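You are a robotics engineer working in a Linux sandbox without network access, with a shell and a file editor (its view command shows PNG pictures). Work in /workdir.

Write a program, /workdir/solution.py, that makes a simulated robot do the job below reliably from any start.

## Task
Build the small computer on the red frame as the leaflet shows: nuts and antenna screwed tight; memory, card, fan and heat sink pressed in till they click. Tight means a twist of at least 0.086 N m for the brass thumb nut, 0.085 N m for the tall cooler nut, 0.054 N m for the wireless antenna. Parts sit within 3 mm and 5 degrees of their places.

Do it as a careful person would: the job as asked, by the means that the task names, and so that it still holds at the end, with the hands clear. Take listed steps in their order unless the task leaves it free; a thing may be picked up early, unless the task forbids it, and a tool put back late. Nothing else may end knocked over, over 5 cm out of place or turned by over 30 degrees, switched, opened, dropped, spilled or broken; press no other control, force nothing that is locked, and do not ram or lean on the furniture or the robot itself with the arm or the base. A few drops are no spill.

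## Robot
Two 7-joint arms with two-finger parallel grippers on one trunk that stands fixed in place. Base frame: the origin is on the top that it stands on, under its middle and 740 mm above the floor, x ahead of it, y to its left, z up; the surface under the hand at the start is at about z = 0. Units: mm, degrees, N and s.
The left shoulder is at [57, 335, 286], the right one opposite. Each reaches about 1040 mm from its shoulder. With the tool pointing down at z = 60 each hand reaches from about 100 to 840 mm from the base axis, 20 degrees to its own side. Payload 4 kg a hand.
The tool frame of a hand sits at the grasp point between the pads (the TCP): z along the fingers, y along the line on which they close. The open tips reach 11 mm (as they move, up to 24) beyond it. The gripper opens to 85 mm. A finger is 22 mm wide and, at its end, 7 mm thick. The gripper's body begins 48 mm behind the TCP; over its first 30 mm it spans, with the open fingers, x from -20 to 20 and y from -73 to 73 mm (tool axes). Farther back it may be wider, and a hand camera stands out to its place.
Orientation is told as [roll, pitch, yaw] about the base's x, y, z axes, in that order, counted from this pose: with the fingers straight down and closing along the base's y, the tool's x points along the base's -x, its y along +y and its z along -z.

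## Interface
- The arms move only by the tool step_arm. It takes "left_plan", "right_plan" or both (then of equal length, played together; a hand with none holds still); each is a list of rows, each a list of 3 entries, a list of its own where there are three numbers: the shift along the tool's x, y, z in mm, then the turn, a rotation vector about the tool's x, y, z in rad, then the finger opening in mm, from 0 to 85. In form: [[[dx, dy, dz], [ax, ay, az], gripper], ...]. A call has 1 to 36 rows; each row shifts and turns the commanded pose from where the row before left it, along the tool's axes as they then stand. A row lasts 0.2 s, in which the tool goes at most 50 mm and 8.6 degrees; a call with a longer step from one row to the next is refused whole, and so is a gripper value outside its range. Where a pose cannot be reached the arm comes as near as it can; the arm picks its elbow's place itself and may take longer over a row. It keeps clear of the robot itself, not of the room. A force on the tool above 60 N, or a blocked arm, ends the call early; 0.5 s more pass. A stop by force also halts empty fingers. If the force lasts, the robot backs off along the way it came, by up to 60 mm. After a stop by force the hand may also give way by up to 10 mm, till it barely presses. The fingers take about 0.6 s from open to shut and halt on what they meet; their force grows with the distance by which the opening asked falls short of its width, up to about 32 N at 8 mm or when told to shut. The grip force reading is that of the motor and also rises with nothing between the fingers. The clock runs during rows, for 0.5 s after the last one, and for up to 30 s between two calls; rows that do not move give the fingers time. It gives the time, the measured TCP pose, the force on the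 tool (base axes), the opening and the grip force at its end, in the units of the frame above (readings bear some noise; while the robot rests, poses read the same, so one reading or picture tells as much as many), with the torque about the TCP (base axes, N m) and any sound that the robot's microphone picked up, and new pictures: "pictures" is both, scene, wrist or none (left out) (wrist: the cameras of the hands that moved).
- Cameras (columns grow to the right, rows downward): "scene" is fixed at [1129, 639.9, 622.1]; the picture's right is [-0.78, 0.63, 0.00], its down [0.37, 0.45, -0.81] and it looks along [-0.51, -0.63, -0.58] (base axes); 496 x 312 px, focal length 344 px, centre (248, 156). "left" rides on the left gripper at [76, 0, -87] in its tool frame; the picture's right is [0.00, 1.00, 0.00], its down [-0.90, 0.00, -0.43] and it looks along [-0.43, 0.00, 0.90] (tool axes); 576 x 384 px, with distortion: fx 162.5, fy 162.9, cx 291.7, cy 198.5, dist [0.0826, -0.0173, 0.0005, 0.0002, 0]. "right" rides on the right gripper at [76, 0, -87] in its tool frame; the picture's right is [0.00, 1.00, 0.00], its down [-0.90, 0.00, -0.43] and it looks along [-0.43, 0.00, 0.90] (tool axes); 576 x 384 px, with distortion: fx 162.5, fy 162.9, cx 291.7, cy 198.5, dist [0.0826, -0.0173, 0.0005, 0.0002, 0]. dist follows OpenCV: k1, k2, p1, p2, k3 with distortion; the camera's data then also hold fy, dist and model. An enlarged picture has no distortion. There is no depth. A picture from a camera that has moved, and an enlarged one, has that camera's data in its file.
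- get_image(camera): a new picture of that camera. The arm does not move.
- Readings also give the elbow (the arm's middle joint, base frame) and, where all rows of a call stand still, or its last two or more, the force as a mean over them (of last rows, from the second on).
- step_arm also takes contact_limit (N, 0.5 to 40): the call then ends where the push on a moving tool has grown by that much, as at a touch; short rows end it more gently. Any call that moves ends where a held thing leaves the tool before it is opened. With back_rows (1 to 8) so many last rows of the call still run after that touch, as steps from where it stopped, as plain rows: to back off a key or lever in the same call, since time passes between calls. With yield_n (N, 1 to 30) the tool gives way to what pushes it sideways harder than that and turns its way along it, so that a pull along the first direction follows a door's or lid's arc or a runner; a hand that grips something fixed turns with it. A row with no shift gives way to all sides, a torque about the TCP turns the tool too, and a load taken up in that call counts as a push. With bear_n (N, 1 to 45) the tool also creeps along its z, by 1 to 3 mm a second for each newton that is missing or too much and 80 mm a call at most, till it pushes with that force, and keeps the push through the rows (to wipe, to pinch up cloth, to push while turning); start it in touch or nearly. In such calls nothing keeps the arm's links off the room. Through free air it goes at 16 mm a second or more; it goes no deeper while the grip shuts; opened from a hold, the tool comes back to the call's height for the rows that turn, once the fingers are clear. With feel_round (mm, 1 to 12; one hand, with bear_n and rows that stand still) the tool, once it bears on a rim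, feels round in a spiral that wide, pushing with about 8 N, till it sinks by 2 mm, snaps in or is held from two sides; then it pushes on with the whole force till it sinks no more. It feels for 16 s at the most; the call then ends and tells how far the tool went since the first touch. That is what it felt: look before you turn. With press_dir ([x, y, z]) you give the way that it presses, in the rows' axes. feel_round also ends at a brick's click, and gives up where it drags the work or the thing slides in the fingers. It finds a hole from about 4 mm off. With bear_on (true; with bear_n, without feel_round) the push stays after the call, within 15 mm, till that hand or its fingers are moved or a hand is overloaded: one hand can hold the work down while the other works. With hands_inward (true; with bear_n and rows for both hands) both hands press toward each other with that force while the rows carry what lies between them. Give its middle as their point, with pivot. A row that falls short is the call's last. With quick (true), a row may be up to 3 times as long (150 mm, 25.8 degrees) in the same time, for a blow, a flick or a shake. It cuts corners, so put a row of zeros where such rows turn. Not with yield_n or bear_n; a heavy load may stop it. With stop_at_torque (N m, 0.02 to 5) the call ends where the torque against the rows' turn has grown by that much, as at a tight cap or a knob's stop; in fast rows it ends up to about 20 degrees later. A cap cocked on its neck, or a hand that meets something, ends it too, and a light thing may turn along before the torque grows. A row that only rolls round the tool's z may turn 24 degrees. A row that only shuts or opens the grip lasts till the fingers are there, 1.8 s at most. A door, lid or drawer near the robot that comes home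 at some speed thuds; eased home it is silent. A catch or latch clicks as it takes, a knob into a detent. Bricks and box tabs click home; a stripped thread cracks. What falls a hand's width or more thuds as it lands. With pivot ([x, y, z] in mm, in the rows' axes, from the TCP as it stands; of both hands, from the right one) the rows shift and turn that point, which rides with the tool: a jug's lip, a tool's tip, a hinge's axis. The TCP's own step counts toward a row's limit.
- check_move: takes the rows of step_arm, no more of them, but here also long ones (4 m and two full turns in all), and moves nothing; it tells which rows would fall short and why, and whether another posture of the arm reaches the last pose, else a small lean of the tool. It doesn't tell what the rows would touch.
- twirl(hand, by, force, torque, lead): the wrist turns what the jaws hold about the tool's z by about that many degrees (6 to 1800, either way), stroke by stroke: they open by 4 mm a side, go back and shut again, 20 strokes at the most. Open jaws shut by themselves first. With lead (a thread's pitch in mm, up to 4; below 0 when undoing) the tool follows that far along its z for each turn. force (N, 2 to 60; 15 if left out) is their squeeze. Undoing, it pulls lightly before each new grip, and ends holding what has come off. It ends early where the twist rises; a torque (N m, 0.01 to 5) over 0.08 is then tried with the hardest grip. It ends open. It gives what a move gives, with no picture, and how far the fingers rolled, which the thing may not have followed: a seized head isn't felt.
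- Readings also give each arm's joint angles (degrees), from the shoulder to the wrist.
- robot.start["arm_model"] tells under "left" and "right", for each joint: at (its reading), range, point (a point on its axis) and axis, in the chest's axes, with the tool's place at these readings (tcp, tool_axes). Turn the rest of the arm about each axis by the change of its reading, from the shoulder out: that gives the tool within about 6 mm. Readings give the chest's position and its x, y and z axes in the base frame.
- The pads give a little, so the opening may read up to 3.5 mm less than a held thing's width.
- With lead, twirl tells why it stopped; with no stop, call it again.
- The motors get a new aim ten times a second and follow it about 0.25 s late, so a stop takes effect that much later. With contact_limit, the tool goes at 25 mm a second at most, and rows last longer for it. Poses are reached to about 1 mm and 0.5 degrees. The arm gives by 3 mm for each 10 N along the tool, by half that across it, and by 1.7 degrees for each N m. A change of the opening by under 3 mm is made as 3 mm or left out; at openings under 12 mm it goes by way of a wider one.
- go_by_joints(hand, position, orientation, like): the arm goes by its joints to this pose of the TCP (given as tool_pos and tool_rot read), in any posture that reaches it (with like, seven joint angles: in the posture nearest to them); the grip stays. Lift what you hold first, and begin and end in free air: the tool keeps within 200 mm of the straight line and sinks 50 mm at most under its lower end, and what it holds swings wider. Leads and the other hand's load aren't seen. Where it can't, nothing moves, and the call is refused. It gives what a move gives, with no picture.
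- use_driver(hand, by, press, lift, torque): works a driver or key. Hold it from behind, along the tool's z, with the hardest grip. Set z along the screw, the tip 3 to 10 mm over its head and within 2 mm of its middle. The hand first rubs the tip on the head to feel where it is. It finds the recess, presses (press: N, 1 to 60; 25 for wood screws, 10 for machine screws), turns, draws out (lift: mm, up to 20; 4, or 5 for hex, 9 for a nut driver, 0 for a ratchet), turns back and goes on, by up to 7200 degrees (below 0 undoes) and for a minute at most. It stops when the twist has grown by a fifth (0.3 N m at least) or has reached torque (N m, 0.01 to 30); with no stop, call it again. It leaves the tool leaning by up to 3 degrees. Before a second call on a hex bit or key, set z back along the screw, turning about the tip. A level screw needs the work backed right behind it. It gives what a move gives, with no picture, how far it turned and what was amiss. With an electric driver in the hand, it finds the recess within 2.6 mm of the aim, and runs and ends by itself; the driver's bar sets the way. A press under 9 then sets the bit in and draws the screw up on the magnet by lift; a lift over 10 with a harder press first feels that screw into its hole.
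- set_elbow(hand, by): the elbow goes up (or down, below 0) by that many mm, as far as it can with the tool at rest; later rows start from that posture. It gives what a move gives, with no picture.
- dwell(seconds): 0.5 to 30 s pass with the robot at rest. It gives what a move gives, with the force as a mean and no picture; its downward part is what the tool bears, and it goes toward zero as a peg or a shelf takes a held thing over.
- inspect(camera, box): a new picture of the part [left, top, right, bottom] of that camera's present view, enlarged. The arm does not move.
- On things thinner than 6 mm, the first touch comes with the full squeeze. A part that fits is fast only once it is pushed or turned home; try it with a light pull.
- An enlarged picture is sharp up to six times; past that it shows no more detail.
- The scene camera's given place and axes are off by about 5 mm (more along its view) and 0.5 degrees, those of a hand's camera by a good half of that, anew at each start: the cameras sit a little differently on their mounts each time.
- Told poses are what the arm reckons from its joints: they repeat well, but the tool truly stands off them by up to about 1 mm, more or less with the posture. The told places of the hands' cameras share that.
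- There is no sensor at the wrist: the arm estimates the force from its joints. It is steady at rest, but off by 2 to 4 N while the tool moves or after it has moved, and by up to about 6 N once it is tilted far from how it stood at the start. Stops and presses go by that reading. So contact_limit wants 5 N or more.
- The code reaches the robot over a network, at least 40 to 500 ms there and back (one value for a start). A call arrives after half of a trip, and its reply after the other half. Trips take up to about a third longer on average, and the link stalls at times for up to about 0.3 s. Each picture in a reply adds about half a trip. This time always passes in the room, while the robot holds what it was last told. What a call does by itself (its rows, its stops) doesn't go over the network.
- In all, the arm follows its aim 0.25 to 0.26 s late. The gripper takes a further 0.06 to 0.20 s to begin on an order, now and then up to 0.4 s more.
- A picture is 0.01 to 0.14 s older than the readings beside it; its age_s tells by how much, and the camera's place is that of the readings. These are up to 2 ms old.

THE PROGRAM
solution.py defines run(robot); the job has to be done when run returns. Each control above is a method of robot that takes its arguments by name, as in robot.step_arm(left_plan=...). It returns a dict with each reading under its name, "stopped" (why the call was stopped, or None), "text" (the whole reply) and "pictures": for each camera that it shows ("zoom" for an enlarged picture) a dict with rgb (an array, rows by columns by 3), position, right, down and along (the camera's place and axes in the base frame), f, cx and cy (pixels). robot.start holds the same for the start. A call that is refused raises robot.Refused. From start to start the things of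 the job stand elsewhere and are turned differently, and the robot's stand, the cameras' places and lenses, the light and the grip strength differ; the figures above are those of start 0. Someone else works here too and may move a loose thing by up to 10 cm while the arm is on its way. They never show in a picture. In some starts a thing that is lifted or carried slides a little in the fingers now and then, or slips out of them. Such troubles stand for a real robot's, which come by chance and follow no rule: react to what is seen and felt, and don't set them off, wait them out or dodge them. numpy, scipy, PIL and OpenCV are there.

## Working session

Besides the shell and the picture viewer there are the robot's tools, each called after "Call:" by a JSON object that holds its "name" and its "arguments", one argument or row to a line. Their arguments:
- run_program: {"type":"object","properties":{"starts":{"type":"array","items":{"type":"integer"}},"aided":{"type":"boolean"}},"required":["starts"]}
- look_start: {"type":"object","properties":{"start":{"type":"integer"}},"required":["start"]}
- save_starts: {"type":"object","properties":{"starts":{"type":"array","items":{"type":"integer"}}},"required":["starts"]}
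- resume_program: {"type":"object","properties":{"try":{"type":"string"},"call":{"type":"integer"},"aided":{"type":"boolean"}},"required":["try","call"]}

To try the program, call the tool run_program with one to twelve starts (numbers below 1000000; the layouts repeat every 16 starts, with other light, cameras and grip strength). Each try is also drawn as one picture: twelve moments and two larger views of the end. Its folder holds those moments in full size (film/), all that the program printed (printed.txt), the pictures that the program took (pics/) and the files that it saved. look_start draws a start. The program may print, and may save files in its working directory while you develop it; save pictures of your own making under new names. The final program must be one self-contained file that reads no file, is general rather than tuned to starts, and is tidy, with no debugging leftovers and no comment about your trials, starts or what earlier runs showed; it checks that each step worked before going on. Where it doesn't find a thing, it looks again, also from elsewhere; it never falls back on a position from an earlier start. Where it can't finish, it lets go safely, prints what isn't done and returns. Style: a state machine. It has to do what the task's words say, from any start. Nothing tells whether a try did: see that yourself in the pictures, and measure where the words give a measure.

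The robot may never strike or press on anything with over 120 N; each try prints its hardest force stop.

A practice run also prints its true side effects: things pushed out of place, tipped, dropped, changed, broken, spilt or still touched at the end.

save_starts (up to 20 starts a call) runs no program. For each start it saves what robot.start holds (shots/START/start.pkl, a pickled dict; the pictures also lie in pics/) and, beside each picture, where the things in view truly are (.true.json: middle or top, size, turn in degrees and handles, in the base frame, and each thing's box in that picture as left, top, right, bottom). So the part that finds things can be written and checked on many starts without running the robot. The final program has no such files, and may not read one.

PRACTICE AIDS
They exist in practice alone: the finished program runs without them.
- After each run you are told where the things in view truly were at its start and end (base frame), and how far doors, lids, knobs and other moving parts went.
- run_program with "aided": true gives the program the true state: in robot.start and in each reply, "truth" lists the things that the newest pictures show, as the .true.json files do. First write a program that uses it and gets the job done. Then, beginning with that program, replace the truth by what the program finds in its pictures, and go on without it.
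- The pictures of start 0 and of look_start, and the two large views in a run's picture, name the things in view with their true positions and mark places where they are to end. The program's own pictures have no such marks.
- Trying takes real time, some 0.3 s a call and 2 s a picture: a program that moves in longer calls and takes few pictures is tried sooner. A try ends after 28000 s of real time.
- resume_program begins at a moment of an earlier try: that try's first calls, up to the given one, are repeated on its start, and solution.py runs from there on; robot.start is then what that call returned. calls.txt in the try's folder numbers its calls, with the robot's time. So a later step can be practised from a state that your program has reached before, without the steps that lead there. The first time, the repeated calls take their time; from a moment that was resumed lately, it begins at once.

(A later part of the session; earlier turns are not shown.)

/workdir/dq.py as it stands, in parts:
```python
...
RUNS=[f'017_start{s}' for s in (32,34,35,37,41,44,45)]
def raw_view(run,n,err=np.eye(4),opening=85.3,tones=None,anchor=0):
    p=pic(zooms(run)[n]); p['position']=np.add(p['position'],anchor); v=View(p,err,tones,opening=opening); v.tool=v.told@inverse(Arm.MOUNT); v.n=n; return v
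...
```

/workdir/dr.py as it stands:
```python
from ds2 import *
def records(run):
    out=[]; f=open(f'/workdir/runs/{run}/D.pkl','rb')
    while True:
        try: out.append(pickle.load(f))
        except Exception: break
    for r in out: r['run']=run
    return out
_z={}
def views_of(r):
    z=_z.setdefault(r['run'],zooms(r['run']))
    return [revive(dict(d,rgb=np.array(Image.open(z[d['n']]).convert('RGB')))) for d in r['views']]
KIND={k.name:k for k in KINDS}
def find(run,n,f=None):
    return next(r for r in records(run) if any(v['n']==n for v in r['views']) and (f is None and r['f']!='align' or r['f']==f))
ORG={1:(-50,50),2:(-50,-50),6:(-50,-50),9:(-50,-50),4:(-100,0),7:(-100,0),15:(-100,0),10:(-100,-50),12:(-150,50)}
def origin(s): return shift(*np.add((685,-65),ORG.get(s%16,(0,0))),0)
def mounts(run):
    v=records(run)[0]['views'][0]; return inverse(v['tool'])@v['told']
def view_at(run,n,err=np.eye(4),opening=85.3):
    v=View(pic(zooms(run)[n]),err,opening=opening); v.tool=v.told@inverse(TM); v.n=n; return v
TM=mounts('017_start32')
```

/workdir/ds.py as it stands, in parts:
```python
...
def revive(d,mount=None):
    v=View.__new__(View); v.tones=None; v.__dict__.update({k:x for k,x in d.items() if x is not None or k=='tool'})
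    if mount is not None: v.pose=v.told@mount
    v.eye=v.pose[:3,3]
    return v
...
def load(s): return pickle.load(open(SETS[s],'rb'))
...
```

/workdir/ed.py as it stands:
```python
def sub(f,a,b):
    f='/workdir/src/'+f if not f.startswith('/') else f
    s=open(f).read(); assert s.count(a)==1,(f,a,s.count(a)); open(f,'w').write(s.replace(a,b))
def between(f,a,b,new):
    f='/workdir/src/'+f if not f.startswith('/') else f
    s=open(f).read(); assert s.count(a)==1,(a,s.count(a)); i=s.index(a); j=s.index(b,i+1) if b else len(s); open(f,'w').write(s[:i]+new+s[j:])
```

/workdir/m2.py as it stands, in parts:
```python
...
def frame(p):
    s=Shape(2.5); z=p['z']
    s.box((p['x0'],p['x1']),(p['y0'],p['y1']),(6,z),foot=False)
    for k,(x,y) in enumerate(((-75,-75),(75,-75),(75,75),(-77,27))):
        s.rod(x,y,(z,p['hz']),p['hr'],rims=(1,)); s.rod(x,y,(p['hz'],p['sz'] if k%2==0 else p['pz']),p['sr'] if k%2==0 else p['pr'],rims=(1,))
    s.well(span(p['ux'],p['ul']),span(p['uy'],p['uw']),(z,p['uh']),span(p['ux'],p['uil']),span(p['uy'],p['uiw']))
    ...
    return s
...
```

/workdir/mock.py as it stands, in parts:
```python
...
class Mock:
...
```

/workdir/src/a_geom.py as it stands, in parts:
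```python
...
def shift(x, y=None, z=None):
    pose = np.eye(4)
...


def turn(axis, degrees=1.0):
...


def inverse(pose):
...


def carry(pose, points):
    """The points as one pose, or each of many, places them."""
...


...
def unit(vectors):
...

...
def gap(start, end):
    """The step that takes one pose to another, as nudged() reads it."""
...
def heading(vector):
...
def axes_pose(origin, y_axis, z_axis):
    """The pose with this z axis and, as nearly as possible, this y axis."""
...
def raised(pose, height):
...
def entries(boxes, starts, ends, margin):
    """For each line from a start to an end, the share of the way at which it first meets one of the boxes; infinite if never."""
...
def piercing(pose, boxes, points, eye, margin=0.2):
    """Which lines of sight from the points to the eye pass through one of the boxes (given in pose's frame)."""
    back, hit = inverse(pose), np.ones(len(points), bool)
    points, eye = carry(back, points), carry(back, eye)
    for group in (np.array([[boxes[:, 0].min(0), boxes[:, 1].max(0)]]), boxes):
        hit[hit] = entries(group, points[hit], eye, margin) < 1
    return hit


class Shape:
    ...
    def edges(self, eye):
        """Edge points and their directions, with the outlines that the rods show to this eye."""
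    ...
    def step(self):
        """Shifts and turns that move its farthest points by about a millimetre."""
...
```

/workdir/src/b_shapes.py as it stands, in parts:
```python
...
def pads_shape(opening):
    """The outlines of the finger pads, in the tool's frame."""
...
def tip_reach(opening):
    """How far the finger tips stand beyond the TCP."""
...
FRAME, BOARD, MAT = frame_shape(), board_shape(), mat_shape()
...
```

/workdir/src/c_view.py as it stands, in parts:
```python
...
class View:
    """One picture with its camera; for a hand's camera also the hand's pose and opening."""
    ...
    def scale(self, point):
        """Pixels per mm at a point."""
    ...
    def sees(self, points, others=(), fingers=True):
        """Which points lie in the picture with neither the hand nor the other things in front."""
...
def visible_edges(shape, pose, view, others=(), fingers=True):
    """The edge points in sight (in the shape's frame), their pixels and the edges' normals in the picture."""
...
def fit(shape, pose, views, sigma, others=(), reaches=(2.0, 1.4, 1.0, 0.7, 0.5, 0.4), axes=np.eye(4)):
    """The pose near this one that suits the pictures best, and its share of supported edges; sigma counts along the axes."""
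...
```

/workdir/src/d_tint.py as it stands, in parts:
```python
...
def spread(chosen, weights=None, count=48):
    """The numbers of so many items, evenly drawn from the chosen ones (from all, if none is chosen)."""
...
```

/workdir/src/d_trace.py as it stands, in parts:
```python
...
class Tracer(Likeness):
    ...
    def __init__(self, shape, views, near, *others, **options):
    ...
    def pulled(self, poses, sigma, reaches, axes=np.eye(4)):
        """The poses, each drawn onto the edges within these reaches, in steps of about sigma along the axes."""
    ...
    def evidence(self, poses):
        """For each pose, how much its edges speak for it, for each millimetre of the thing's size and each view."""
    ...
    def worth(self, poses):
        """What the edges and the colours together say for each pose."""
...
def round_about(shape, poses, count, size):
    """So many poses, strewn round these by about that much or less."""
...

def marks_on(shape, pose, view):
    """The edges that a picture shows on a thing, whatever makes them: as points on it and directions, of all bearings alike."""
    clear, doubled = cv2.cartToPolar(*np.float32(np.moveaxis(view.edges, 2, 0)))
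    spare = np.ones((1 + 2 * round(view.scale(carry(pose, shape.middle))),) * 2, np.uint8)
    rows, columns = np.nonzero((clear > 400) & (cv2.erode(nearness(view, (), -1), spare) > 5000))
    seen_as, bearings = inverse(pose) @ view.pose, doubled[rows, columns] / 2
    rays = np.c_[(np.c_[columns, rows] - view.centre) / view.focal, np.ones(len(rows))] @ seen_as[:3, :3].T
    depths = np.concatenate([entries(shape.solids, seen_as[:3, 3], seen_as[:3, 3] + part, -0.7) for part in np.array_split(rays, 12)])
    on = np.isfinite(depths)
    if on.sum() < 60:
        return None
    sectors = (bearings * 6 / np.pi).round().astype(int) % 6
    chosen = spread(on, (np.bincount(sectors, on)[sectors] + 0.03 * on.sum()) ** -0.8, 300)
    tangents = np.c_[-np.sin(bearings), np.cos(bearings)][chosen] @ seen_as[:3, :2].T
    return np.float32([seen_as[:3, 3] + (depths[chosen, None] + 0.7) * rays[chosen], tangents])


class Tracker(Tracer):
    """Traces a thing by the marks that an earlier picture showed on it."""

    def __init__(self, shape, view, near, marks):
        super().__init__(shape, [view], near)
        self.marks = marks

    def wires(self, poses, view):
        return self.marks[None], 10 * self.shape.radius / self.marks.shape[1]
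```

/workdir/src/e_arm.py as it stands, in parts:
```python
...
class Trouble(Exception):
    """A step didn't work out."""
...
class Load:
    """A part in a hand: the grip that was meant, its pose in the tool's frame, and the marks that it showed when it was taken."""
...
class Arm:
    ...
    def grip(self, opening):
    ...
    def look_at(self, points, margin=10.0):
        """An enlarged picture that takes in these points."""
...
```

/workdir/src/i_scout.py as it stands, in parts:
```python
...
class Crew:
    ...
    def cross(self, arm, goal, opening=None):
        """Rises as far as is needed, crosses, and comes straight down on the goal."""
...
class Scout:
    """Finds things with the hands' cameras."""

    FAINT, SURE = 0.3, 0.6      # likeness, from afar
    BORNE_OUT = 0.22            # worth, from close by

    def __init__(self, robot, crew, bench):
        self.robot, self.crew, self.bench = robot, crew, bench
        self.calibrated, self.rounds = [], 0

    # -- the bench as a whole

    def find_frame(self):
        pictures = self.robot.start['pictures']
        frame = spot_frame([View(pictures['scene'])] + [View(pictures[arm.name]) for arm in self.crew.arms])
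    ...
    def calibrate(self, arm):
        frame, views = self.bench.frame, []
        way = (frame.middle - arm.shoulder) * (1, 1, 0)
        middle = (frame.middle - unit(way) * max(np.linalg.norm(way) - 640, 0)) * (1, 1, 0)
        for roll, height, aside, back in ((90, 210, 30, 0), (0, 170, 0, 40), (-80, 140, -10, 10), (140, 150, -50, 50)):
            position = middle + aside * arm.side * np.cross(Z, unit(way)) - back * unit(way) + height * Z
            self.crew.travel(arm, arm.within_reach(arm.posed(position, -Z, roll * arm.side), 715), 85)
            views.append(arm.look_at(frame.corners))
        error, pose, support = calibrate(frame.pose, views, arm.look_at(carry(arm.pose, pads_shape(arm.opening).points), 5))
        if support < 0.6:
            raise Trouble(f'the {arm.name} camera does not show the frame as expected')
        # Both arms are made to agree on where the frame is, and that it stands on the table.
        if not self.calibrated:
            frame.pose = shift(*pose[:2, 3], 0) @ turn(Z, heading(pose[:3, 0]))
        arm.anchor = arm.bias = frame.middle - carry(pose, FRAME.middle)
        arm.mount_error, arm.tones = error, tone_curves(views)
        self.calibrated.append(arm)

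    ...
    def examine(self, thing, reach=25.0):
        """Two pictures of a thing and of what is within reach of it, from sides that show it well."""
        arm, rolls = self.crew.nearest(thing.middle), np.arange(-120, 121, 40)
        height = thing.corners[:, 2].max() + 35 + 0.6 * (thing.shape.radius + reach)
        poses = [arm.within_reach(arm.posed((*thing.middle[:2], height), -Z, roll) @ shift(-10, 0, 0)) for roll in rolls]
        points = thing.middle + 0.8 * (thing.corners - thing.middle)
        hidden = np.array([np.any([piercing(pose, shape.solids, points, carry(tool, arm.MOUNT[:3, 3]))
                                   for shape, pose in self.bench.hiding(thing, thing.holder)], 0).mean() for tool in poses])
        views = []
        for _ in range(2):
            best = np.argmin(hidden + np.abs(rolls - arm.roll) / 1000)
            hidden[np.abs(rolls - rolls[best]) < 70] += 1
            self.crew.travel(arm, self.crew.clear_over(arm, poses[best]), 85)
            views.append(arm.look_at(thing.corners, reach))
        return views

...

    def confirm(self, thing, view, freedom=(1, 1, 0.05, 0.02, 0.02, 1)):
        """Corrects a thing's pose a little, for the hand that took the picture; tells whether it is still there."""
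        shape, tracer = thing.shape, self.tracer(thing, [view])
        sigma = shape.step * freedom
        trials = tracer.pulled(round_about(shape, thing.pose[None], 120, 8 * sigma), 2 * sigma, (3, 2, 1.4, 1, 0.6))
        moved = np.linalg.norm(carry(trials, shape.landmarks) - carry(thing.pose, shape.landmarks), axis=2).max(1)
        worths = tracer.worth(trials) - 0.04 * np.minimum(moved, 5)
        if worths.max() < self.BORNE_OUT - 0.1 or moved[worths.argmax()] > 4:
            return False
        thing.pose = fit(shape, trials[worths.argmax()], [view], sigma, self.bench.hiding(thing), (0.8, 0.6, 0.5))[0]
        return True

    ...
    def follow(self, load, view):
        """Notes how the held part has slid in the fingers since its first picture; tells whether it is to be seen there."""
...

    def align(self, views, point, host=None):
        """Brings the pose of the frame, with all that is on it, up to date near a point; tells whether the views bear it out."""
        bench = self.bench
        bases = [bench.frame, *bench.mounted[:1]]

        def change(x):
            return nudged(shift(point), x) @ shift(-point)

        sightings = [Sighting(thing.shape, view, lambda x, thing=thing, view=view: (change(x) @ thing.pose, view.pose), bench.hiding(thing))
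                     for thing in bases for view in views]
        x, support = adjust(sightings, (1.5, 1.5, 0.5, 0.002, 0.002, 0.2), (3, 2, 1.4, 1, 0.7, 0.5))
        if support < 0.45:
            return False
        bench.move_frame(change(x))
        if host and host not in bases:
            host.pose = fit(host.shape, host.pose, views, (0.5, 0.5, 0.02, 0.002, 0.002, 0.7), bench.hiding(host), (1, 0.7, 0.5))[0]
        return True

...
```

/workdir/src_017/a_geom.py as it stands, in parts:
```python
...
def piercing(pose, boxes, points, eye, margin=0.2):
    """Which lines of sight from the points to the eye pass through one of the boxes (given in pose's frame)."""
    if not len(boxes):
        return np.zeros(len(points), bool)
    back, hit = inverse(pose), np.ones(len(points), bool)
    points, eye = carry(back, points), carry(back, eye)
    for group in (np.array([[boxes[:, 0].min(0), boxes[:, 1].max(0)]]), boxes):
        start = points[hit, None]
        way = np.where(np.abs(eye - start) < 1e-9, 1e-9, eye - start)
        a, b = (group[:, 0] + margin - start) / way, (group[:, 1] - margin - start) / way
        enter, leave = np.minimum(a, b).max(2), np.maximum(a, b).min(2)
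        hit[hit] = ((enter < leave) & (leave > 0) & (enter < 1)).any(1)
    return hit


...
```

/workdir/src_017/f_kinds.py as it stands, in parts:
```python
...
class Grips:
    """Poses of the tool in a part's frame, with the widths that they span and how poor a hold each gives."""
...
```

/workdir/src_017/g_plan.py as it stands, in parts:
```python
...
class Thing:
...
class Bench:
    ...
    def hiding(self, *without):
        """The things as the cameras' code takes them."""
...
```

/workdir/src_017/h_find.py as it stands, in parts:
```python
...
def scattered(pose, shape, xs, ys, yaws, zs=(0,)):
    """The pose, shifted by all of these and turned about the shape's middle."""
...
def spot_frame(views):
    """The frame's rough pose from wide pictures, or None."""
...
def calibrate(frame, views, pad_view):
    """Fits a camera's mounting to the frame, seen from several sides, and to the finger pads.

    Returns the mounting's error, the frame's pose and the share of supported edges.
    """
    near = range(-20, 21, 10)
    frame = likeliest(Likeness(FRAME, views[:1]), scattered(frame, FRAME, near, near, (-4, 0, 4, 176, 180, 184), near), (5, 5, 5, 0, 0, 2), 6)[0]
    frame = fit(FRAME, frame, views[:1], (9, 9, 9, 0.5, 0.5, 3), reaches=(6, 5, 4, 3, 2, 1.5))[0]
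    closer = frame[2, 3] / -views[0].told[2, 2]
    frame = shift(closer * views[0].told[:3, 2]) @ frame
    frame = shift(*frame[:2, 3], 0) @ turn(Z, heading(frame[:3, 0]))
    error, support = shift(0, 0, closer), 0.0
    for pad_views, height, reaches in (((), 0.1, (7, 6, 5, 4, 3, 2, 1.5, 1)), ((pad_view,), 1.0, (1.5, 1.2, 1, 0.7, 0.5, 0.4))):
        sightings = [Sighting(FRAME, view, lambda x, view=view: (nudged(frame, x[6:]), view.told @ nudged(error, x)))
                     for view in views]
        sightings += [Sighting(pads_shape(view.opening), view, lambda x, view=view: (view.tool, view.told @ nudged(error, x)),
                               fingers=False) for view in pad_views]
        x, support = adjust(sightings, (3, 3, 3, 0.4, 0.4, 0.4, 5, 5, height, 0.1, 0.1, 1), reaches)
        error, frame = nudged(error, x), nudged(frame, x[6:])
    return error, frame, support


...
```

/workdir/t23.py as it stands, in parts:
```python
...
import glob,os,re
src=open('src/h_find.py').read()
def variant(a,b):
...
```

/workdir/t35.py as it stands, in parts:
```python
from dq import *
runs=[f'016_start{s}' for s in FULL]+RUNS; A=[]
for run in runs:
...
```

View /workdir/v/a.png

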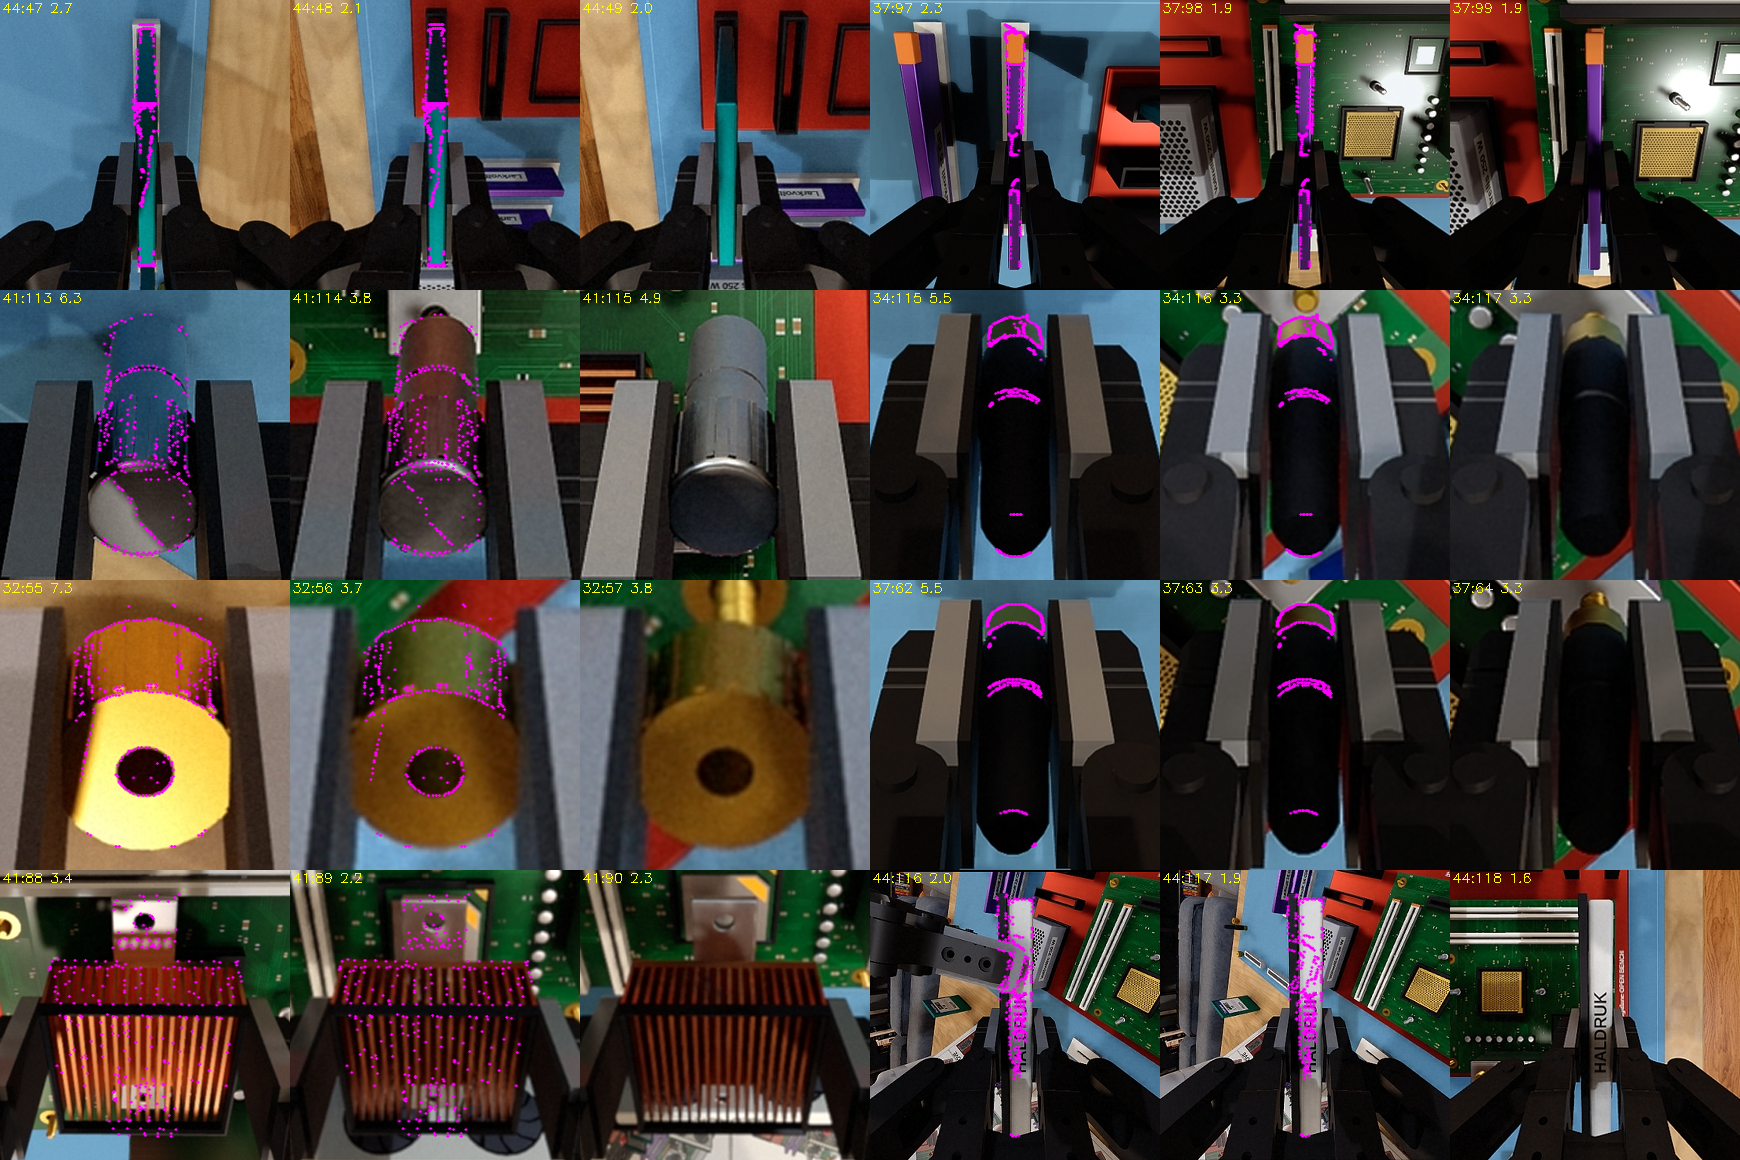

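```bash
cd /workdir && cat > /tmp/e4.py <<'EOF'
from ed import *
between('d_trace.py',"def marks_on(","class Tracker",'''def marks_on(shape, pose, view):
    """Points on a held thing and directions: its own edges and all others that the picture shows on it, mainly those
    that lie across the way in which it may slide. None if too little of it shows."""
    clear, doubled = cv2.cartToPolar(*np.float32(np.moveaxis(view.edges, 2, 0)))
    rows, columns = np.nonzero(clear > 500)
    seen_as, bearings = inverse(pose) @ view.pose, doubled[rows, columns] / 2
    eye, rays = seen_as[:3, 3], np.c_[(np.c_[columns, rows] - view.centre) / view.focal, np.ones(len(rows))] @ seen_as[:3, :3].T
    depths = np.concatenate([entries(shape.solids, eye, eye + part, -0.7) for part in np.array_split(rays, 12)])
    on = np.isfinite(depths)
    shown = np.array([eye + (depths[on, None] + 0.7) * rays[on], np.c_[-np.sin(bearings), np.cos(bearings)][on] @ seen_as[:3, :2].T])
    own = np.array(shape.edges(eye))
    own = own[:, ~piercing(np.eye(4), shape.solids, own[0], eye)]
    offset = inverse(pose) @ fit(shape, pose, [view], shape.step * 0.6, reaches=(1.4, 1, 0.7, 0.5))[0]
    marks = []
    for points, tangents in (shown, (carry(offset, own[0]), own[1])):
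        seen, across = view.sees(carry(pose, points)), unit(np.cross(tangents, points - eye)) @ seen_as[:3, 1]
        if seen.sum() < 0.3 * len(seen) or seen.sum() < 10:
            return None
        marks.append(np.float32([points, tangents])[:, spread(seen, across ** 4 + 0.03, 150)])
    return np.hstack(marks)


''')
sub('d_trace.py',"super().__init__(shape, [view], near)","super().__init__(shape, [view], near, behind=-1e3)")
EOF
PYTHONPATH=/workdir python3 /tmp/e4.py
OMP_NUM_THREADS=1 python3 t41.py | sed 's/  */ /g; s/\[ /[/g; s/\. / /g; s/ \]/]/g; s/\.\]/]/g; s/\b0\././g; s/-0\b/0/g; s/ True//; s/\[[^]]*\] / /g'
```

```text
32:43 mother | .36 .27[.1 .5 -2.5]<< | .34 .23[0 1.2 -2.2]
32:55 brass | 1.04 .98[1.8 -2.8 -.1]<< | .96 .88[-1.9 3 .3]<<
32:64 brass | .83 .73 | .70 .64[-1.3 2.5 -.1]<<
34:53 mother | .28 .29[.3 -1 -2.6]<< | .30 .31[.3 -1.2 -2.5]<<
34:61 memory | .56 .42 | .51 .42[-.6 .4 -3.4]<<
34:67 memory | .60 .46 | .53 .46[-.3 2.6 -.7]<<
34:115 antenn False
35:43 mother | .30 .21[.2 .2 -4.1]<< | .34 .21[.2 .3 -3.9]
35:51 heat s | .37 1.39[-.3 23.6 9.8]<< | .36 1.31[1.4 22.6 9.7]<<
35:57 heat s | .48 .14 | .45 .14[0 7.2 9]
35:66 heat s | .45 .18 | .45 .19[-.2 -3 .6]
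35:72 proces
35:80 proces | .57 .39[-.2 1 3.5]
35:85 proces | .53 .34 | .47 .21[0 -1 -3.2]
35:100 cooler | .16 .03 | .17 .01[0 .6 2.5]
35:108 fan | 1.08 .65 | .85 .44[1.9 -3.2 .3]
37:43 mother | .34 .21 | .34 .20[-.3 1.8 2.4]
37:51 graphi | .12 .40[-.6 3.2 1.7]<< | .34 .35[-.4 2.9 2]<< | .16 .38[-.5 3.5 1.2]<<
37:62 antenn False
37:71 drive | .73 .63 | .71 .64[-2 4.1 1.3]<< | .75 .68[-2 4.1 1.2]<<
37:80 power | .88 .51 | .80 .36[-.6 -2.5 -3.6]
37:89 power | .93 .53 | .79 .39[-.7 -1.7 -2.4]
37:97 memory | -.13 .00[.2 -1.4 -2.7]<< | -.12 .07[-.8 .9 -4.3]<<
41:43 mother | .33 .26[.4 -1.6 -2.8]<< | .36 .24[.5 -1.3 -4.2]
41:51 proces | .45 .37[.2 -.9 -3.3]<< | .48 .34[-.1 -.6 -3]
41:58 proces | .71 .34 | .82 .71[2.6 -3.8 1.4]
41:66 cooler | -.00 .00[.1 1.2 -3.3]<< | .06 -.04[0 1.5 -4.8]<< | .02 .01[-.1 1.5 -4.8]<< | .04 -.01[0 1.7 2.7]<<
41:77 cooler | -.06 -.03[0 -5.6 -2.9]<< | -.07 -.06[0 6.6 -8.9]<< | -.06 -.04[0 9 -9.2]<< | -.09 -.04[.1 7.5 5.9]<<
41:88 cooler | .18 -.07 | .14 -.03 | .19 -.02[-.2 0 -2.9]
41:99 tall c | .32 .37[1.6 -3.6 -.5]<< | .30 .36[1.6 -3.7 -.5]<< | .27 .34[1.5 -3.5 -.4]<< | .24 .21[1.6 -3.4 -.4]<< | .28 .35[1.7 -3.7 -.5]<< | .30 .31[1.5 -3.5 -.3]<<
41:113 tall c | .38 .28 | .44 .44[0 -3.2 -.3]<< | .44 .30 | .51 .51[-.1 -2.9 -.2]<< | .48 .47[-.1 3.6 .5]<< | .42 .41[-.1 -3.6 -.3]<< | .46 .46[-.2 -2.8 -.2]<< | .46 .43[-.1 -3.1 -.3]<< | .49 .48[-.2 -2.8 -.2]<<
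44:47 drive | .51 .54[1.2 -3 -.4]<< | .58 .58[1.7 -2.1 1.3]<<
44:55 drive | .52 .39 | .56 .54[2.2 -2.7 1.3]<<
44:64 drive | .10 -.08 | .14 .10[-.2 -1.5 -2.6]<<
44:73 drive | .49 .31 | .49 .39[-.5 -2.9 -5.1]<<
44:79 power | .84 .35 | .85 .60[-.7 -1.9 -4.1]
44:88 power | .96 .45 | .89 .53[.3 1.6 2.1]
44:97 power | .96 .35 | .73 .36[-.4 -2.9 -3.1]
44:105 mother | .30 .24[.3 -1.2 -2.8]<< | .34 .21[-.2 1.1 4.3]
44:113 graphi | -.04 -.03[-.1 -5 .6]<<
44:116 graphi | .41 .19 | .45 .49[.6 .5 3.7]<< | .35 .30[.4 1.6 2.3]<<
45:47 mother | -.12 .22[.4 4.7 -.2]<< | -.06 .22[.2 4.7 .3]<< | -.10 .26[.2 4.7 .3]<<.46239216299999697
```

```bash
cd /workdir && cat > t43.py <<'EOF'
from dq import *
m=Mock(0); sc=Scout(m,None,Bench()); D=pickle.load(open('v/follow.pkl','rb'))
def variant(clr,power,base,own_w,share):
  def marks(shape,pose,view):
    clear, doubled = cv2.cartToPolar(*np.float32(np.moveaxis(view.edges, 2, 0)))
    rows, columns = np.nonzero(clear > clr)
    seen_as, bearings = inverse(pose) @ view.pose, doubled[rows, columns] / 2
    eye, rays = seen_as[:3, 3], np.c_[(np.c_[columns, rows] - view.centre) / view.focal, np.ones(len(rows))] @ seen_as[:3, :3].T
    depths = np.concatenate([entries(shape.solids, eye, eye + part, -0.7) for part in np.array_split(rays, 12)])
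    on = np.isfinite(depths); points=eye + (depths[on, None] + 0.7) * rays[on]; bearings=bearings[on]
    tangents=np.c_[-np.sin(bearings), np.cos(bearings)] @ seen_as[:3, :2].T
    _,px,nn=visible_edges(shape,pose,view); from scipy.spatial import cKDTree
    s=view.scale(carry(pose,shape.middle)); a=np.arctan2(nn[:,1],nn[:,0])
    d=cKDTree(np.c_[px/s,3*np.cos(2*a),3*np.sin(2*a)]).query(np.c_[columns[on]/s,rows[on]/s,3*np.cos(2*bearings),3*np.sin(2*bearings)])[0]
    w=(np.sin(bearings)**power+base)*(own_w+(d<2.2))*(clear[rows,columns][on]/1000)**share
    return np.float32([points,tangents])[:,spread(view.sees(carry(pose,points)),w,240)]
  return marks
for par in eval(sys.argv[1]):
  marks_on=variant(*par); res=[]
  for run,n,name,first,pose,width,v,tr in D:
    kind=KIND[name]; v=revive(v); sh=kind.shape
    if first:
        tag='%s:%d'%(run[9:],n); L=Load(Thing(sh,v.tool@pose,kind),Grips(inverse(pose)[None],np.array([width]),np.zeros(1)),pose); sc.follow(L,v); c=0; continue
    c+=1
    if tag in('35:51','41:77','44:113') or c>2: continue
    sc.follow(L,v); T,sl,ev,before=sc.dbg; ev=ev-.04*sl[:,0]**2/(1+abs(sl[:,0])/4)
    far=np.linalg.norm(sl[:,2:],axis=1); mg=ev[far<1.5].max()-ev[far>3.5].max(); res.append((mg*(-1 if tag=='45:47' else 1),tag+name[:3],ev[far<1.5].max()))
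  res.sort(); print(par,'mean %.2f'%np.mean([min(r[0],.25) for r in res]),' '.join('%s %.2f'%(r[1],r[0]) for r in res[:9]),'| low ev',np.sort([r[2] for r in res])[2:7],flush=True)
EOF
export OMP_NUM_THREADS=1; python3 t43.py "[(500,4,.03,100,0),(500,4,.03,.2,0),(500,2,.1,.2,0),(500,4,.03,.05,0)]" & python3 t43.py "[(300,4,.03,.2,2),(700,4,.03,.2,0),(500,8,.01,.2,2),(300,2,.03,.5,0)]"; wait
```

```text
(300, 4, 0.03, 0.2, 2) mean 0.15 37:51gra -0.26 37:97mem -0.17 37:97mem -0.08 44:116gra -0.02 37:51gra -0.01 37:62ant -0.01 37:62ant -0.01 41:66coo -0.00 41:113tal -0.00 | low ev [-0.11 -0.06 -0.    0.06  0.1 ]
(500, 4, 0.03, 100, 0) mean 0.15 37:51gra -0.26 37:97mem -0.17 37:97mem -0.08 44:116gra -0.02 37:51gra -0.01 37:62ant -0.01 37:62ant -0.01 41:66coo -0.00 41:113tal -0.00 | low ev [-0.11 -0.06 -0.    0.06  0.1 ]
(700, 4, 0.03, 0.2, 0) mean 0.15 37:51gra -0.26 37:97mem -0.17 37:97mem -0.08 44:116gra -0.02 37:51gra -0.01 37:62ant -0.01 37:62ant -0.01 41:66coo -0.00 41:113tal -0.00 | low ev [-0.11 -0.06 -0.    0.06  0.1 ]
(500, 4, 0.03, 0.2, 0) mean 0.15 37:51gra -0.26 37:97mem -0.17 37:97mem -0.08 44:116gra -0.02 37:51gra -0.01 37:62ant -0.01 37:62ant -0.01 41:66coo -0.00 41:113tal -0.00 | low ev [-0.11 -0.06 -0.    0.06  0.1 ]
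(500, 8, 0.01, 0.2, 2) mean 0.15 37:51gra -0.26 37:97mem -0.17 37:97mem -0.08 44:116gra -0.02 37:51gra -0.01 37:62ant -0.01 37:62ant -0.01 41:66coo -0.00 41:113tal -0.00 | low ev [-0.11 -0.06 -0.    0.06  0.1 ]
(500, 2, 0.1, 0.2, 0) mean 0.15 37:51gra -0.26 37:97mem -0.17 37:97mem -0.08 44:116gra -0.02 37:51gra -0.01 37:62ant -0.01 37:62ant -0.01 41:66coo -0.00 41:113tal -0.00 | low ev [-0.11 -0.06 -0.    0.06  0.1 ]
(500, 4, 0.03, 0.05, 0) mean 0.15 37:51gra -0.26 37:97mem -0.17 37:97mem -0.08 44:116gra -0.02 37:51gra -0.01 37:62ant -0.01 37:62ant -0.01 41:66coo -0.00 41:113tal -0.00 | low ev [-0.11 -0.06 -0.    0.06  0.1 ]
(300, 2, 0.03, 0.5, 0) mean 0.15 37:51gra -0.26 37:97mem -0.17 37:97mem -0.08 44:116gra -0.02 37:51gra -0.01 37:62ant -0.01 37:62ant -0.01 41:66coo -0.00 41:113tal -0.00 | low ev [-0.11 -0.06 -0.    0.06  0.1 ]
```

```bash
cd /workdir && sed -i 's/  marks_on=variant(\*par)/  import ds; ds.marks_on=variant(*par)/' t43.py; export OMP_NUM_THREADS=1; python3 t43.py "[(500,4,.03,100,0),(500,4,.03,.2,0),(500,2,.1,.2,0),(500,4,.03,.05,0)]" & python3 t43.py "[(300,4,.03,.2,2),(700,4,.03,.2,0),(500,8,.01,.2,2),(300,2,.03,.5,0)]"; wait
```

```text
(300, 4, 0.03, 0.2, 2) mean 0.17 37:62ant -0.40 34:61mem -0.10 37:62ant -0.06 44:64dri -0.02 37:97mem 0.02 37:97mem 0.02 41:66coo 0.02 44:73dri 0.06 44:47dri 0.08 | low ev [0.23 0.25 0.31 0.31 0.32]
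(500, 4, 0.03, 100, 0) mean 0.18 37:62ant -0.38 37:62ant -0.35 37:97mem -0.02 37:97mem -0.00 41:113tal 0.01 44:55dri 0.03 44:55dri 0.06 44:47dri 0.06 44:47dri 0.07 | low ev [0.14 0.15 0.16 0.18 0.18]
(700, 4, 0.03, 0.2, 0) mean 0.17 37:62ant -0.41 37:62ant -0.14 34:61mem -0.11 44:64dri -0.02 37:97mem 0.03 44:73dri 0.04 37:97mem 0.06 44:55dri 0.08 44:105mot 0.08 | low ev [0.2  0.23 0.26 0.29 0.32]
(500, 4, 0.03, 0.2, 0) mean 0.16 37:62ant -0.46 37:62ant -0.11 34:61mem -0.05 44:64dri -0.02 37:97mem 0.00 41:113tal 0.00 37:97mem 0.01 44:73dri 0.04 44:55dri 0.07 | low ev [0.18 0.2  0.23 0.26 0.27]
(500, 8, 0.01, 0.2, 2) mean 0.17 37:62ant -0.42 37:62ant -0.12 34:61mem -0.03 37:97mem -0.02 44:64dri 0.02 37:97mem 0.02 44:73dri 0.04 44:55dri 0.06 44:105mot 0.08 | low ev [0.25 0.28 0.28 0.29 0.29]
(500, 2, 0.1, 0.2, 0) mean 0.17 37:62ant -0.51 37:62ant -0.07 44:64dri -0.03 41:113tal -0.00 37:97mem 0.02 34:61mem 0.03 37:97mem 0.03 44:73dri 0.03 44:55dri 0.06 | low ev [0.2  0.24 0.25 0.26 0.31]
(500, 4, 0.03, 0.05, 0) mean 0.15 37:62ant -0.49 34:61mem -0.14 37:62ant -0.12 37:97mem -0.02 41:113tal -0.00 44:64dri 0.00 37:89pow 0.03 37:97mem 0.03 44:73dri 0.04 | low ev [0.27 0.28 0.28 0.29 0.29]
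(300, 2, 0.03, 0.5, 0) mean 0.17 37:62ant -0.44 37:62ant -0.18 35:85pro -0.00 37:97mem 0.00 41:113tal 0.02 44:64dri 0.02 34:61mem 0.04 37:97mem 0.04 35:85pro 0.09 | low ev [0.11 0.16 0.17 0.18 0.2 ]
```

```bash
cd /workdir && cat > /tmp/e5.py <<'EOF'
from ed import *
between('d_trace.py',"def marks_on(","class Tracker",'''def marks_on(shape, pose, view):
    """The edges that a picture shows on a held thing, as points on it and directions: mainly those that lie across
    the way in which it may slide. None if there are too few."""
    clear, doubled = cv2.cartToPolar(*np.float32(np.moveaxis(view.edges, 2, 0)))
    rows, columns = np.nonzero(clear > 500)
    seen_as, bearings = inverse(pose) @ view.pose, doubled[rows, columns] / 2
    eye, rays = seen_as[:3, 3], np.c_[(np.c_[columns, rows] - view.centre) / view.focal, np.ones(len(rows))] @ seen_as[:3, :3].T
    depths = np.concatenate([entries(shape.solids, eye, eye + part, -0.7) for part in np.array_split(rays, 12)])
    on = np.isfinite(depths)
    points, bearings = eye + (depths[on, None] + 0.7) * rays[on], bearings[on]
    seen = view.sees(carry(pose, points))
    if seen.sum() < 40:
        return None
    tangents = np.c_[-np.sin(bearings), np.cos(bearings)] @ seen_as[:3, :2].T
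    return np.float32([points, tangents])[:, spread(seen, np.sin(bearings) ** 4 + 0.03, 240)]


''')
between('i_scout.py',"    def confirm(self, thing, view","    def align(",'''    def hidden(self, thing, eye):
        """The share of a thing that others hide from this place."""
        points = thing.middle + 0.8 * (thing.corners - thing.middle)
        return np.any([piercing(pose, shape.solids, points, eye) for shape, pose in self.bench.hiding(thing, thing.holder)], 0).mean()

    def confirm(self, thing, view, freedom=(1, 1, 0.05, 0.02, 0.02, 1)):
        """Corrects a thing's pose a little, for the hand that took the picture; tells whether it is still there."""
        if self.hidden(thing, view.eye) > 0.6:
            return True
        shape, tracer = thing.shape, self.tracer(thing, [view])
        sigma = shape.step * freedom
        trials = tracer.pulled(round_about(shape, thing.pose[None], 120, 8 * sigma), 2 * sigma, (3, 2, 1.4, 1, 0.6))
        moved = np.linalg.norm(carry(trials, shape.landmarks) - carry(thing.pose, shape.landmarks), axis=2).max(1)
        worths = tracer.worth(trials) - 0.04 * np.minimum(moved, 5)
        if worths.max() < self.STILL_THERE or moved[worths.argmax()] > 4:
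            return False
        thing.pose = fit(shape, trials[worths.argmax()], [view], sigma, self.bench.hiding(thing), (0.8, 0.6, 0.5))[0]
        return True

    # -- what is in a hand, and where it goes

    @staticmethod
    def follow(load, view):
        """Notes how the held part has slid in the fingers since its first picture. It is likeliest to slide down, or not at all."""
        shape, before = load.part.shape, view.tool @ load.pose
        if load.marks is None:
            load.marks = marks_on(shape, before, view)
            return
        tracker = Tracker(shape, view, carry(before, shape.middle), load.marks)
        across, pads = view.tool[:3, 1], carry(view.tool, (tip_reach(load.grip.widths[0]) - 8) * Z)
        pads = axes_pose(pads, across, across[2] * across - Z + 0.2 * view.tool[:3, 2])
        slides = itertools.product((-6, -3, 0, 3, 6), np.arange(-6, 13, 1.5), shape.step[4] * np.arange(-9, 10, 3))
        trials = pads @ np.array([shift(x, 0, z) @ turn(Y, angle) for x, z, angle in slides]) @ inverse(pads) @ before
        trials = tracker.pulled(trials, shape.step * (0.1, 0.05, 1, 0.01, 0.5, 0.01), (1.6, 1.2, 0.8, 0.6, 0.4), pads)
        slides = np.abs([gap(np.eye(4), move) for move in inverse(pads) @ trials @ inverse(before) @ pads]) / shape.step
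        worths = tracker.evidence(trials) - slides @ (0.06, 0, 0.01, 0, 0.02, 0) - 0.06 * np.minimum(np.linalg.norm(slides, axis=1) / 2, 1)
        if worths.max() > 0.05:
            load.pose = inverse(view.tool) @ trials[worths.argmax()]
        load.part.pose = view.tool @ load.pose

''')
sub('i_scout.py','''    BORNE_OUT = 0.22            # worth, from close by
''','''    BORNE_OUT = 0.22            # worth, from close by
    STILL_THERE = -0.12         # worth, in a single picture that may show little of a thing
''')
sub('i_scout.py','''        points = thing.middle + 0.8 * (thing.corners - thing.middle)
        hidden = np.array([np.any([piercing(pose, shape.solids, points, carry(tool, arm.MOUNT[:3, 3]))
                                   for shape, pose in self.bench.hiding(thing, thing.holder)], 0).mean() for tool in poses])
''','''        hidden = np.array([self.hidden(thing, carry(tool, arm.MOUNT[:3, 3])) for tool in poses])
''')
EOF
PYTHONPATH=/workdir python3 /tmp/e5.py
cat > t41.py <<'EOF'
from dq import *
m=Mock(0); sc=Scout(m,None,Bench()); D=pickle.load(open('v/follow.pkl','rb')); rng=np.random.default_rng(0); fake=float(sys.argv[1]); tot=[]
for run,n,name,first,pose,width,v,tr in D:
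    kind=KIND[name]; v=revive(v); sh=kind.shape
    if first: L=Load(Thing(sh,v.tool@pose,kind),Grips(inverse(pose)[None],np.array([width]),np.zeros(1)),pose); sc.follow(L,v); tag='%s:%d'%(run[9:],n); continue
    if tag in('35:51','41:77','44:113'): continue
    if fake: L.pose=inverse(v.tool)@raised(v.tool@pose,fake)
    sc.follow(L,v); d=gap(pose@shift(sh.middle),L.pose@shift(sh.middle)); tot.append(d/sh.step)
    if np.linalg.norm(d/sh.step)>1.7: print(tag,n,name[:6],d[[0,2,4]].round(1),end=' | ',flush=True)
print('\n',np.percentile(np.abs(tot),[50,90],axis=0))
EOF
export OMP_NUM_THREADS=1; (python3 t41.py 0 > /tmp/a.txt &  python3 t41.py 5 > /tmp/b.txt; wait); cat /tmp/a.txt /tmp/b.txt
```

```text
45:47 48 mother [0.  4.6 0.1] | 45:47 49 mother [-0.1  4.9  0.2] | 45:47 50 mother [-0.1  4.9  0.3] | 
 [[0.04 0.01 0.1  0.   0.08 0.  ]
 [0.2  0.05 0.58 0.   0.34 0.  ]]
34:115 118 antenn [ 1.1 -1.5 -0.7] | 37:62 63 antenn [  2.9   9.6 -17. ] | 41:88 89 cooler [-0.9 -4.9 -0. ] | 41:88 90 cooler [-1.5 -4.8 -0. ] | 41:88 91 cooler [-1.5 -4.8  0. ] | 41:99 103 tall c [ 1.  -4.9  0. ] | 41:99 106 tall c [ 1.1 -4.9 -0. ] | 41:113 115 tall c [ 2.6 -3.6 -0.6] | 41:113 116 tall c [ 1.1 -1.8 -0.7] | 41:113 117 tall c [ 2.8 -4.  -0.8] | 41:113 118 tall c [ 2.6 -3.7 -0.8] | 41:113 120 tall c [ 2.7 -3.8 -0.8] | 41:113 121 tall c [ 2.6 -3.7 -0.5] | 41:113 123 tall c [ 2.7 -4.  -0.8] | 41:113 124 tall c [ 2.8 -4.1 -0.2] | 44:73 75 drive [-0.4 -5.   0. ] | 44:116 117 graphi [ 0.9 -3.4 -0. ] | 45:47 48 mother [0.  4.8 0.1] | 45:47 49 mother [-0.1  4.8  0.1] | 45:47 50 mother [-0.1  4.8  0.2] | 
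 [[0.08 0.01 0.19 0.   0.12 0.  ]
 [1.26 0.03 4.36 0.   0.36 0.  ]]
```

```bash
cd /workdir && cat > /tmp/e6.py <<'EOF'
from ed import *
sub('i_scout.py',"if worths.max() > 0.05:","if worths.max() > 0:")
sub('h_find.py',"scattered(frame, FRAME, near, near, (-4, 0, 4, 176, 180, 184), near)","scattered(frame, FRAME, near, near, (-4, 0, 4), near)")
sub('h_find.py',"(3, 3, 3, 0.4, 0.4, 0.4, 5, 5, height","(3, 3, 6, 0.4, 0.4, 0.4, 5, 5, height")
sub('i_scout.py','''        error, pose, support = calibrate(frame.pose, views, arm.look_at(carry(arm.pose, pads_shape(arm.opening).points), 5))
        if support < 0.6:
            raise Trouble(f'the {arm.name} camera does not show the frame as expected')
''','''        pad_view = arm.look_at(carry(arm.pose, pads_shape(arm.opening).points), 5)
        starts = scattered(frame.pose, FRAME, (0,), (0,), (0,) if self.calibrated else (0, 180))
        error, pose, support = max((calibrate(start, views, pad_view) for start in starts), key=lambda result: result[2])
        if support < 0.6:
            raise Trouble(f'the {arm.name} camera does not show the frame as expected')
''')
EOF
PYTHONPATH=/workdir python3 /tmp/e6.py
cat > t44.py <<'EOF'
from dq import *
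# calibration as the program does it, on all recorded runs
runs=[f'016_start{s}' for s in FULL]+RUNS
for run in runs[int(sys.argv[1])::2]:
    s=int(run.split('start')[1]); P={n:pic(f'/workdir/runs/{run}/pics/000_{n}.png') for n in('left','right','scene')}
    fr=spot_frame([View(P[n]) for n in('scene','left','right')]); line='%s spot %s'%(run,G(inverse(origin(s))@fr)[[0,1,5]].round())
    for k in (0,1):
        vs=[raw_view(run,20*k+i) for i in range(5)]; t0=time.process_time()
        rs=[calibrate(st,vs[:4],vs[4]) for st in scattered(fr,FRAME,(0,),(0,),(0,) if k else (0,180))]; e,F,sup=max(rs,key=lambda r:r[2])
        if not k: fr=shift(*F[:2,3],0)@turn(Z,heading(F[:3,0]))
        line+=' | %s z%.1f %s %.0fs'%(np.array([r[2] for r in rs]),e[2,3],G(inverse(origin(s))@F)[[0,1,2,5]].round(1),time.process_time()-t0)
    print(re.sub(' +',' ',line),flush=True)
EOF
export OMP_NUM_THREADS=1; python3 t44.py 0 & python3 t44.py 1; wait
```

```text
Traceback (most recent call last):
  File "/workdir/t44.py", line 9, in <module>
    rs=[calibrate(st,vs[:4],vs[4]) for st in scattered(fr,FRAME,(0,),(0,),(0,) if k else (0,180))]; e,F,sup=max(rs,key=lambda r:r[2])
        ~~~~~~~~~^^^^^^^^^^^^^^^^^
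  File "/workdir/src/h_find.py", line 52, in calibrate
    x, support = adjust(sightings, (3, 3, 6, 0.4, 0.4, 0.4, 5, 5, height, 0.1, 0.1, 1), reaches)
                 ~~~~~~^^^^^^^^^^^^^^^^^^^^^^^^^^^^^^^^^^^^^^^^^^^^^^^^^^^^^^^^^^^^^^^^^^^^^^^^^
  File "/workdir/src/c_view.py", line 154, in adjust
    points, pixels, normals = visible_edges(item.shape, seen_as, item.view, item.others, item.fingers)
                              ~~~~~~~~~~~~~^^^^^^^^^^^^^^^^^^^^^^^^^^^^^^^^^^^^^^^^^^^^^^^^^^^^^^^^^^^
  File "/workdir/src/c_view.py", line 103, in visible_edges
    keep[keep] = ~piercing(pose, shape.solids, placed[keep], view.eye)
                  ~~~~~~~~^^^^^^^^^^^^^^^^^^^^^^^^^^^^^^^^^^^^^^^^^^^^
  File "/workdir/src/a_geom.py", line 141, in piercing
    for group in (np.array([[boxes[:, 0].min(0), boxes[:, 1].max(0)]]), boxes):
                             ~~~~~~~~~~~~~~~^^^
ValueError: zero-size array to reduction operation minimum which has no identity
Traceback (most recent call last):
  File "/workdir/t44.py", line 9, in <module>
    rs=[calibrate(st,vs[:4],vs[4]) for st in scattered(fr,FRAME,(0,),(0,),(0,) if k else (0,180))]; e,F,sup=max(rs,key=lambda r:r[2])
        ~~~~~~~~~^^^^^^^^^^^^^^^^^
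  File "/workdir/src/h_find.py", line 52, in calibrate
    x, support = adjust(sightings, (3, 3, 6, 0.4, 0.4, 0.4, 5, 5, height, 0.1, 0.1, 1), reaches)
                 ~~~~~~^^^^^^^^^^^^^^^^^^^^^^^^^^^^^^^^^^^^^^^^^^^^^^^^^^^^^^^^^^^^^^^^^^^^^^^^^
  File "/workdir/src/c_view.py", line 154, in adjust
    points, pixels, normals = visible_edges(item.shape, seen_as, item.view, item.others, item.fingers)
                              ~~~~~~~~~~~~~^^^^^^^^^^^^^^^^^^^^^^^^^^^^^^^^^^^^^^^^^^^^^^^^^^^^^^^^^^^
  File "/workdir/src/c_view.py", line 103, in visible_edges
    keep[keep] = ~piercing(pose, shape.solids, placed[keep], view.eye)
                  ~~~~~~~~^^^^^^^^^^^^^^^^^^^^^^^^^^^^^^^^^^^^^^^^^^^^
  File "/workdir/src/a_geom.py", line 141, in piercing
    for group in (np.array([[boxes[:, 0].min(0), boxes[:, 1].max(0)]]), boxes):
                             ~~~~~~~~~~~~~~~^^^
ValueError: zero-size array to reduction operation minimum which has no identity
```

```bash
cd /workdir && python3 - <<'EOF'
from ed import *
sub('a_geom.py',"    back, hit = inverse(pose), np.ones(len(points), bool)\n","    if not len(boxes):\n        return np.zeros(len(points), bool)\n    back, hit = inverse(pose), np.ones(len(points), bool)\n")
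EOF
export OMP_NUM_THREADS=1; python3 t44.py 0 & python3 t44.py 1; wait
```

```text
016_start18 spot [-2. -0. 0.] | [0.82 0.43] z-2.8 [ 0.6 -0.1 1.8 0.2] 2s | [0.83] z-6.5 [-1. -0.3 -1.1 -0.3] 1s
016_start17 spot [ 4. -2. -0.] | [0.8 0.4] z-4.3 [-0.7 1.5 -1.2 0.1] 2s | [0.85] z-0.9 [ 0.3 0. -0.6 -0.1] 1s
016_start19 spot [-1. 5. -1.] | [0.78 0.25] z-0.6 [-1. 0.2 0.1 0.1] 2s | [0.74] z-0.9 [ 0.1 -0.2 -2. -0.1] 1s
016_start20 spot [3. 0. 0.] | [0.85 0.41] z4.0 [1.2 1. 1.1 0. ] 2s | [0.81] z-4.3 [-0.3 0.5 -0.4 0.1] 1s
016_start22 spot [3. 2. 1.] | [0.77 0.41] z-2.0 [1.3 0.9 0.2 0.1] 2s | [0.83] z-0.1 [ 0.2 0.6 -0.4 -0.1] 1s
016_start24 spot [0. 2. 1.] | [0.79 0.42] z-2.6 [ 0.3 0.8 -0.1 0.4] 2s | [0.81] z2.2 [-0.1 -0.3 -0.8 -0.1] 1s
016_start30 spot [-4. 4. -2.] | [0.76 0.41] z2.2 [1.4 0.7 1.1 0.2] 2s | [0.75] z5.7 [ 0.1 -0.9 -1.1 -0.2] 1s
016_start28 spot [-6. -8. -0.] | [0.75 0.2 ] z2.0 [-0.3 0.5 -1.2 -0.1] 2s | [0.71] z2.4 [-0.8 0.2 -0.9 -0. ] 1s
017_start32 spot [6. 0. 2.] | [0.77 0.42] z-3.0 [0.4 1.1 0.1 0.2] 2s | [0.82] z-5.6 [-0.9 0.6 -0.7 -0.1] 1s
016_start31 spot [2. 3. 0.] | [0.84 0.41] z-4.4 [ 0.6 -0.1 0.6 0.2] 2s | [0.84] z-4.3 [ 0.1 0.4 -0.3 0.1] 1s
017_start35 spot [-4. -2. -1.] | [0.8 0.42] z-0.1 [-0.4 -0.1 -0.3 0.2] 3s | [0.83] z0.9 [-0.2 -0.4 -0.3 -0.2] 1s
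017_start34 spot [ 2. -1. -0.] | [0.81 0.42] z-0.2 [ 0.2 1.7 -0.1 0.5] 3s | [0.83] z3.0 [ 0.1 -0.1 -1.7 -0.1] 1s
017_start37 spot [-3. -4. 0.] | [0.8 0.42] z2.9 [0.7 0.4 1. 0.2] 3s | [0.78] z0.1 [-0.6 0.1 -0.7 -0.1] 1s
017_start41 spot [ 7. -3. -0.] | [0.82 0.44] z-8.0 [-0.1 0.9 -0.7 0.4] 3s | [0.81] z-3.0 [-0.1 0.9 -0.4 -0. ] 1s
017_start45 spot [ 1. -0. 1.] | [0.75 0.42] z1.0 [0.1 0.1 0.4 0. ] 3s | [0.81] z3.1 [-1.2 -1.4 -1. 0.3] 1s
017_start44 spot [ 0. -0. 2.] | [0.84 0.42] z-6.0 [-0.3 0.1 0.4 -0.1] 3s | [0.84] z-3.0 [-0.3 -1.7 -0.2 -0.2] 1s
```

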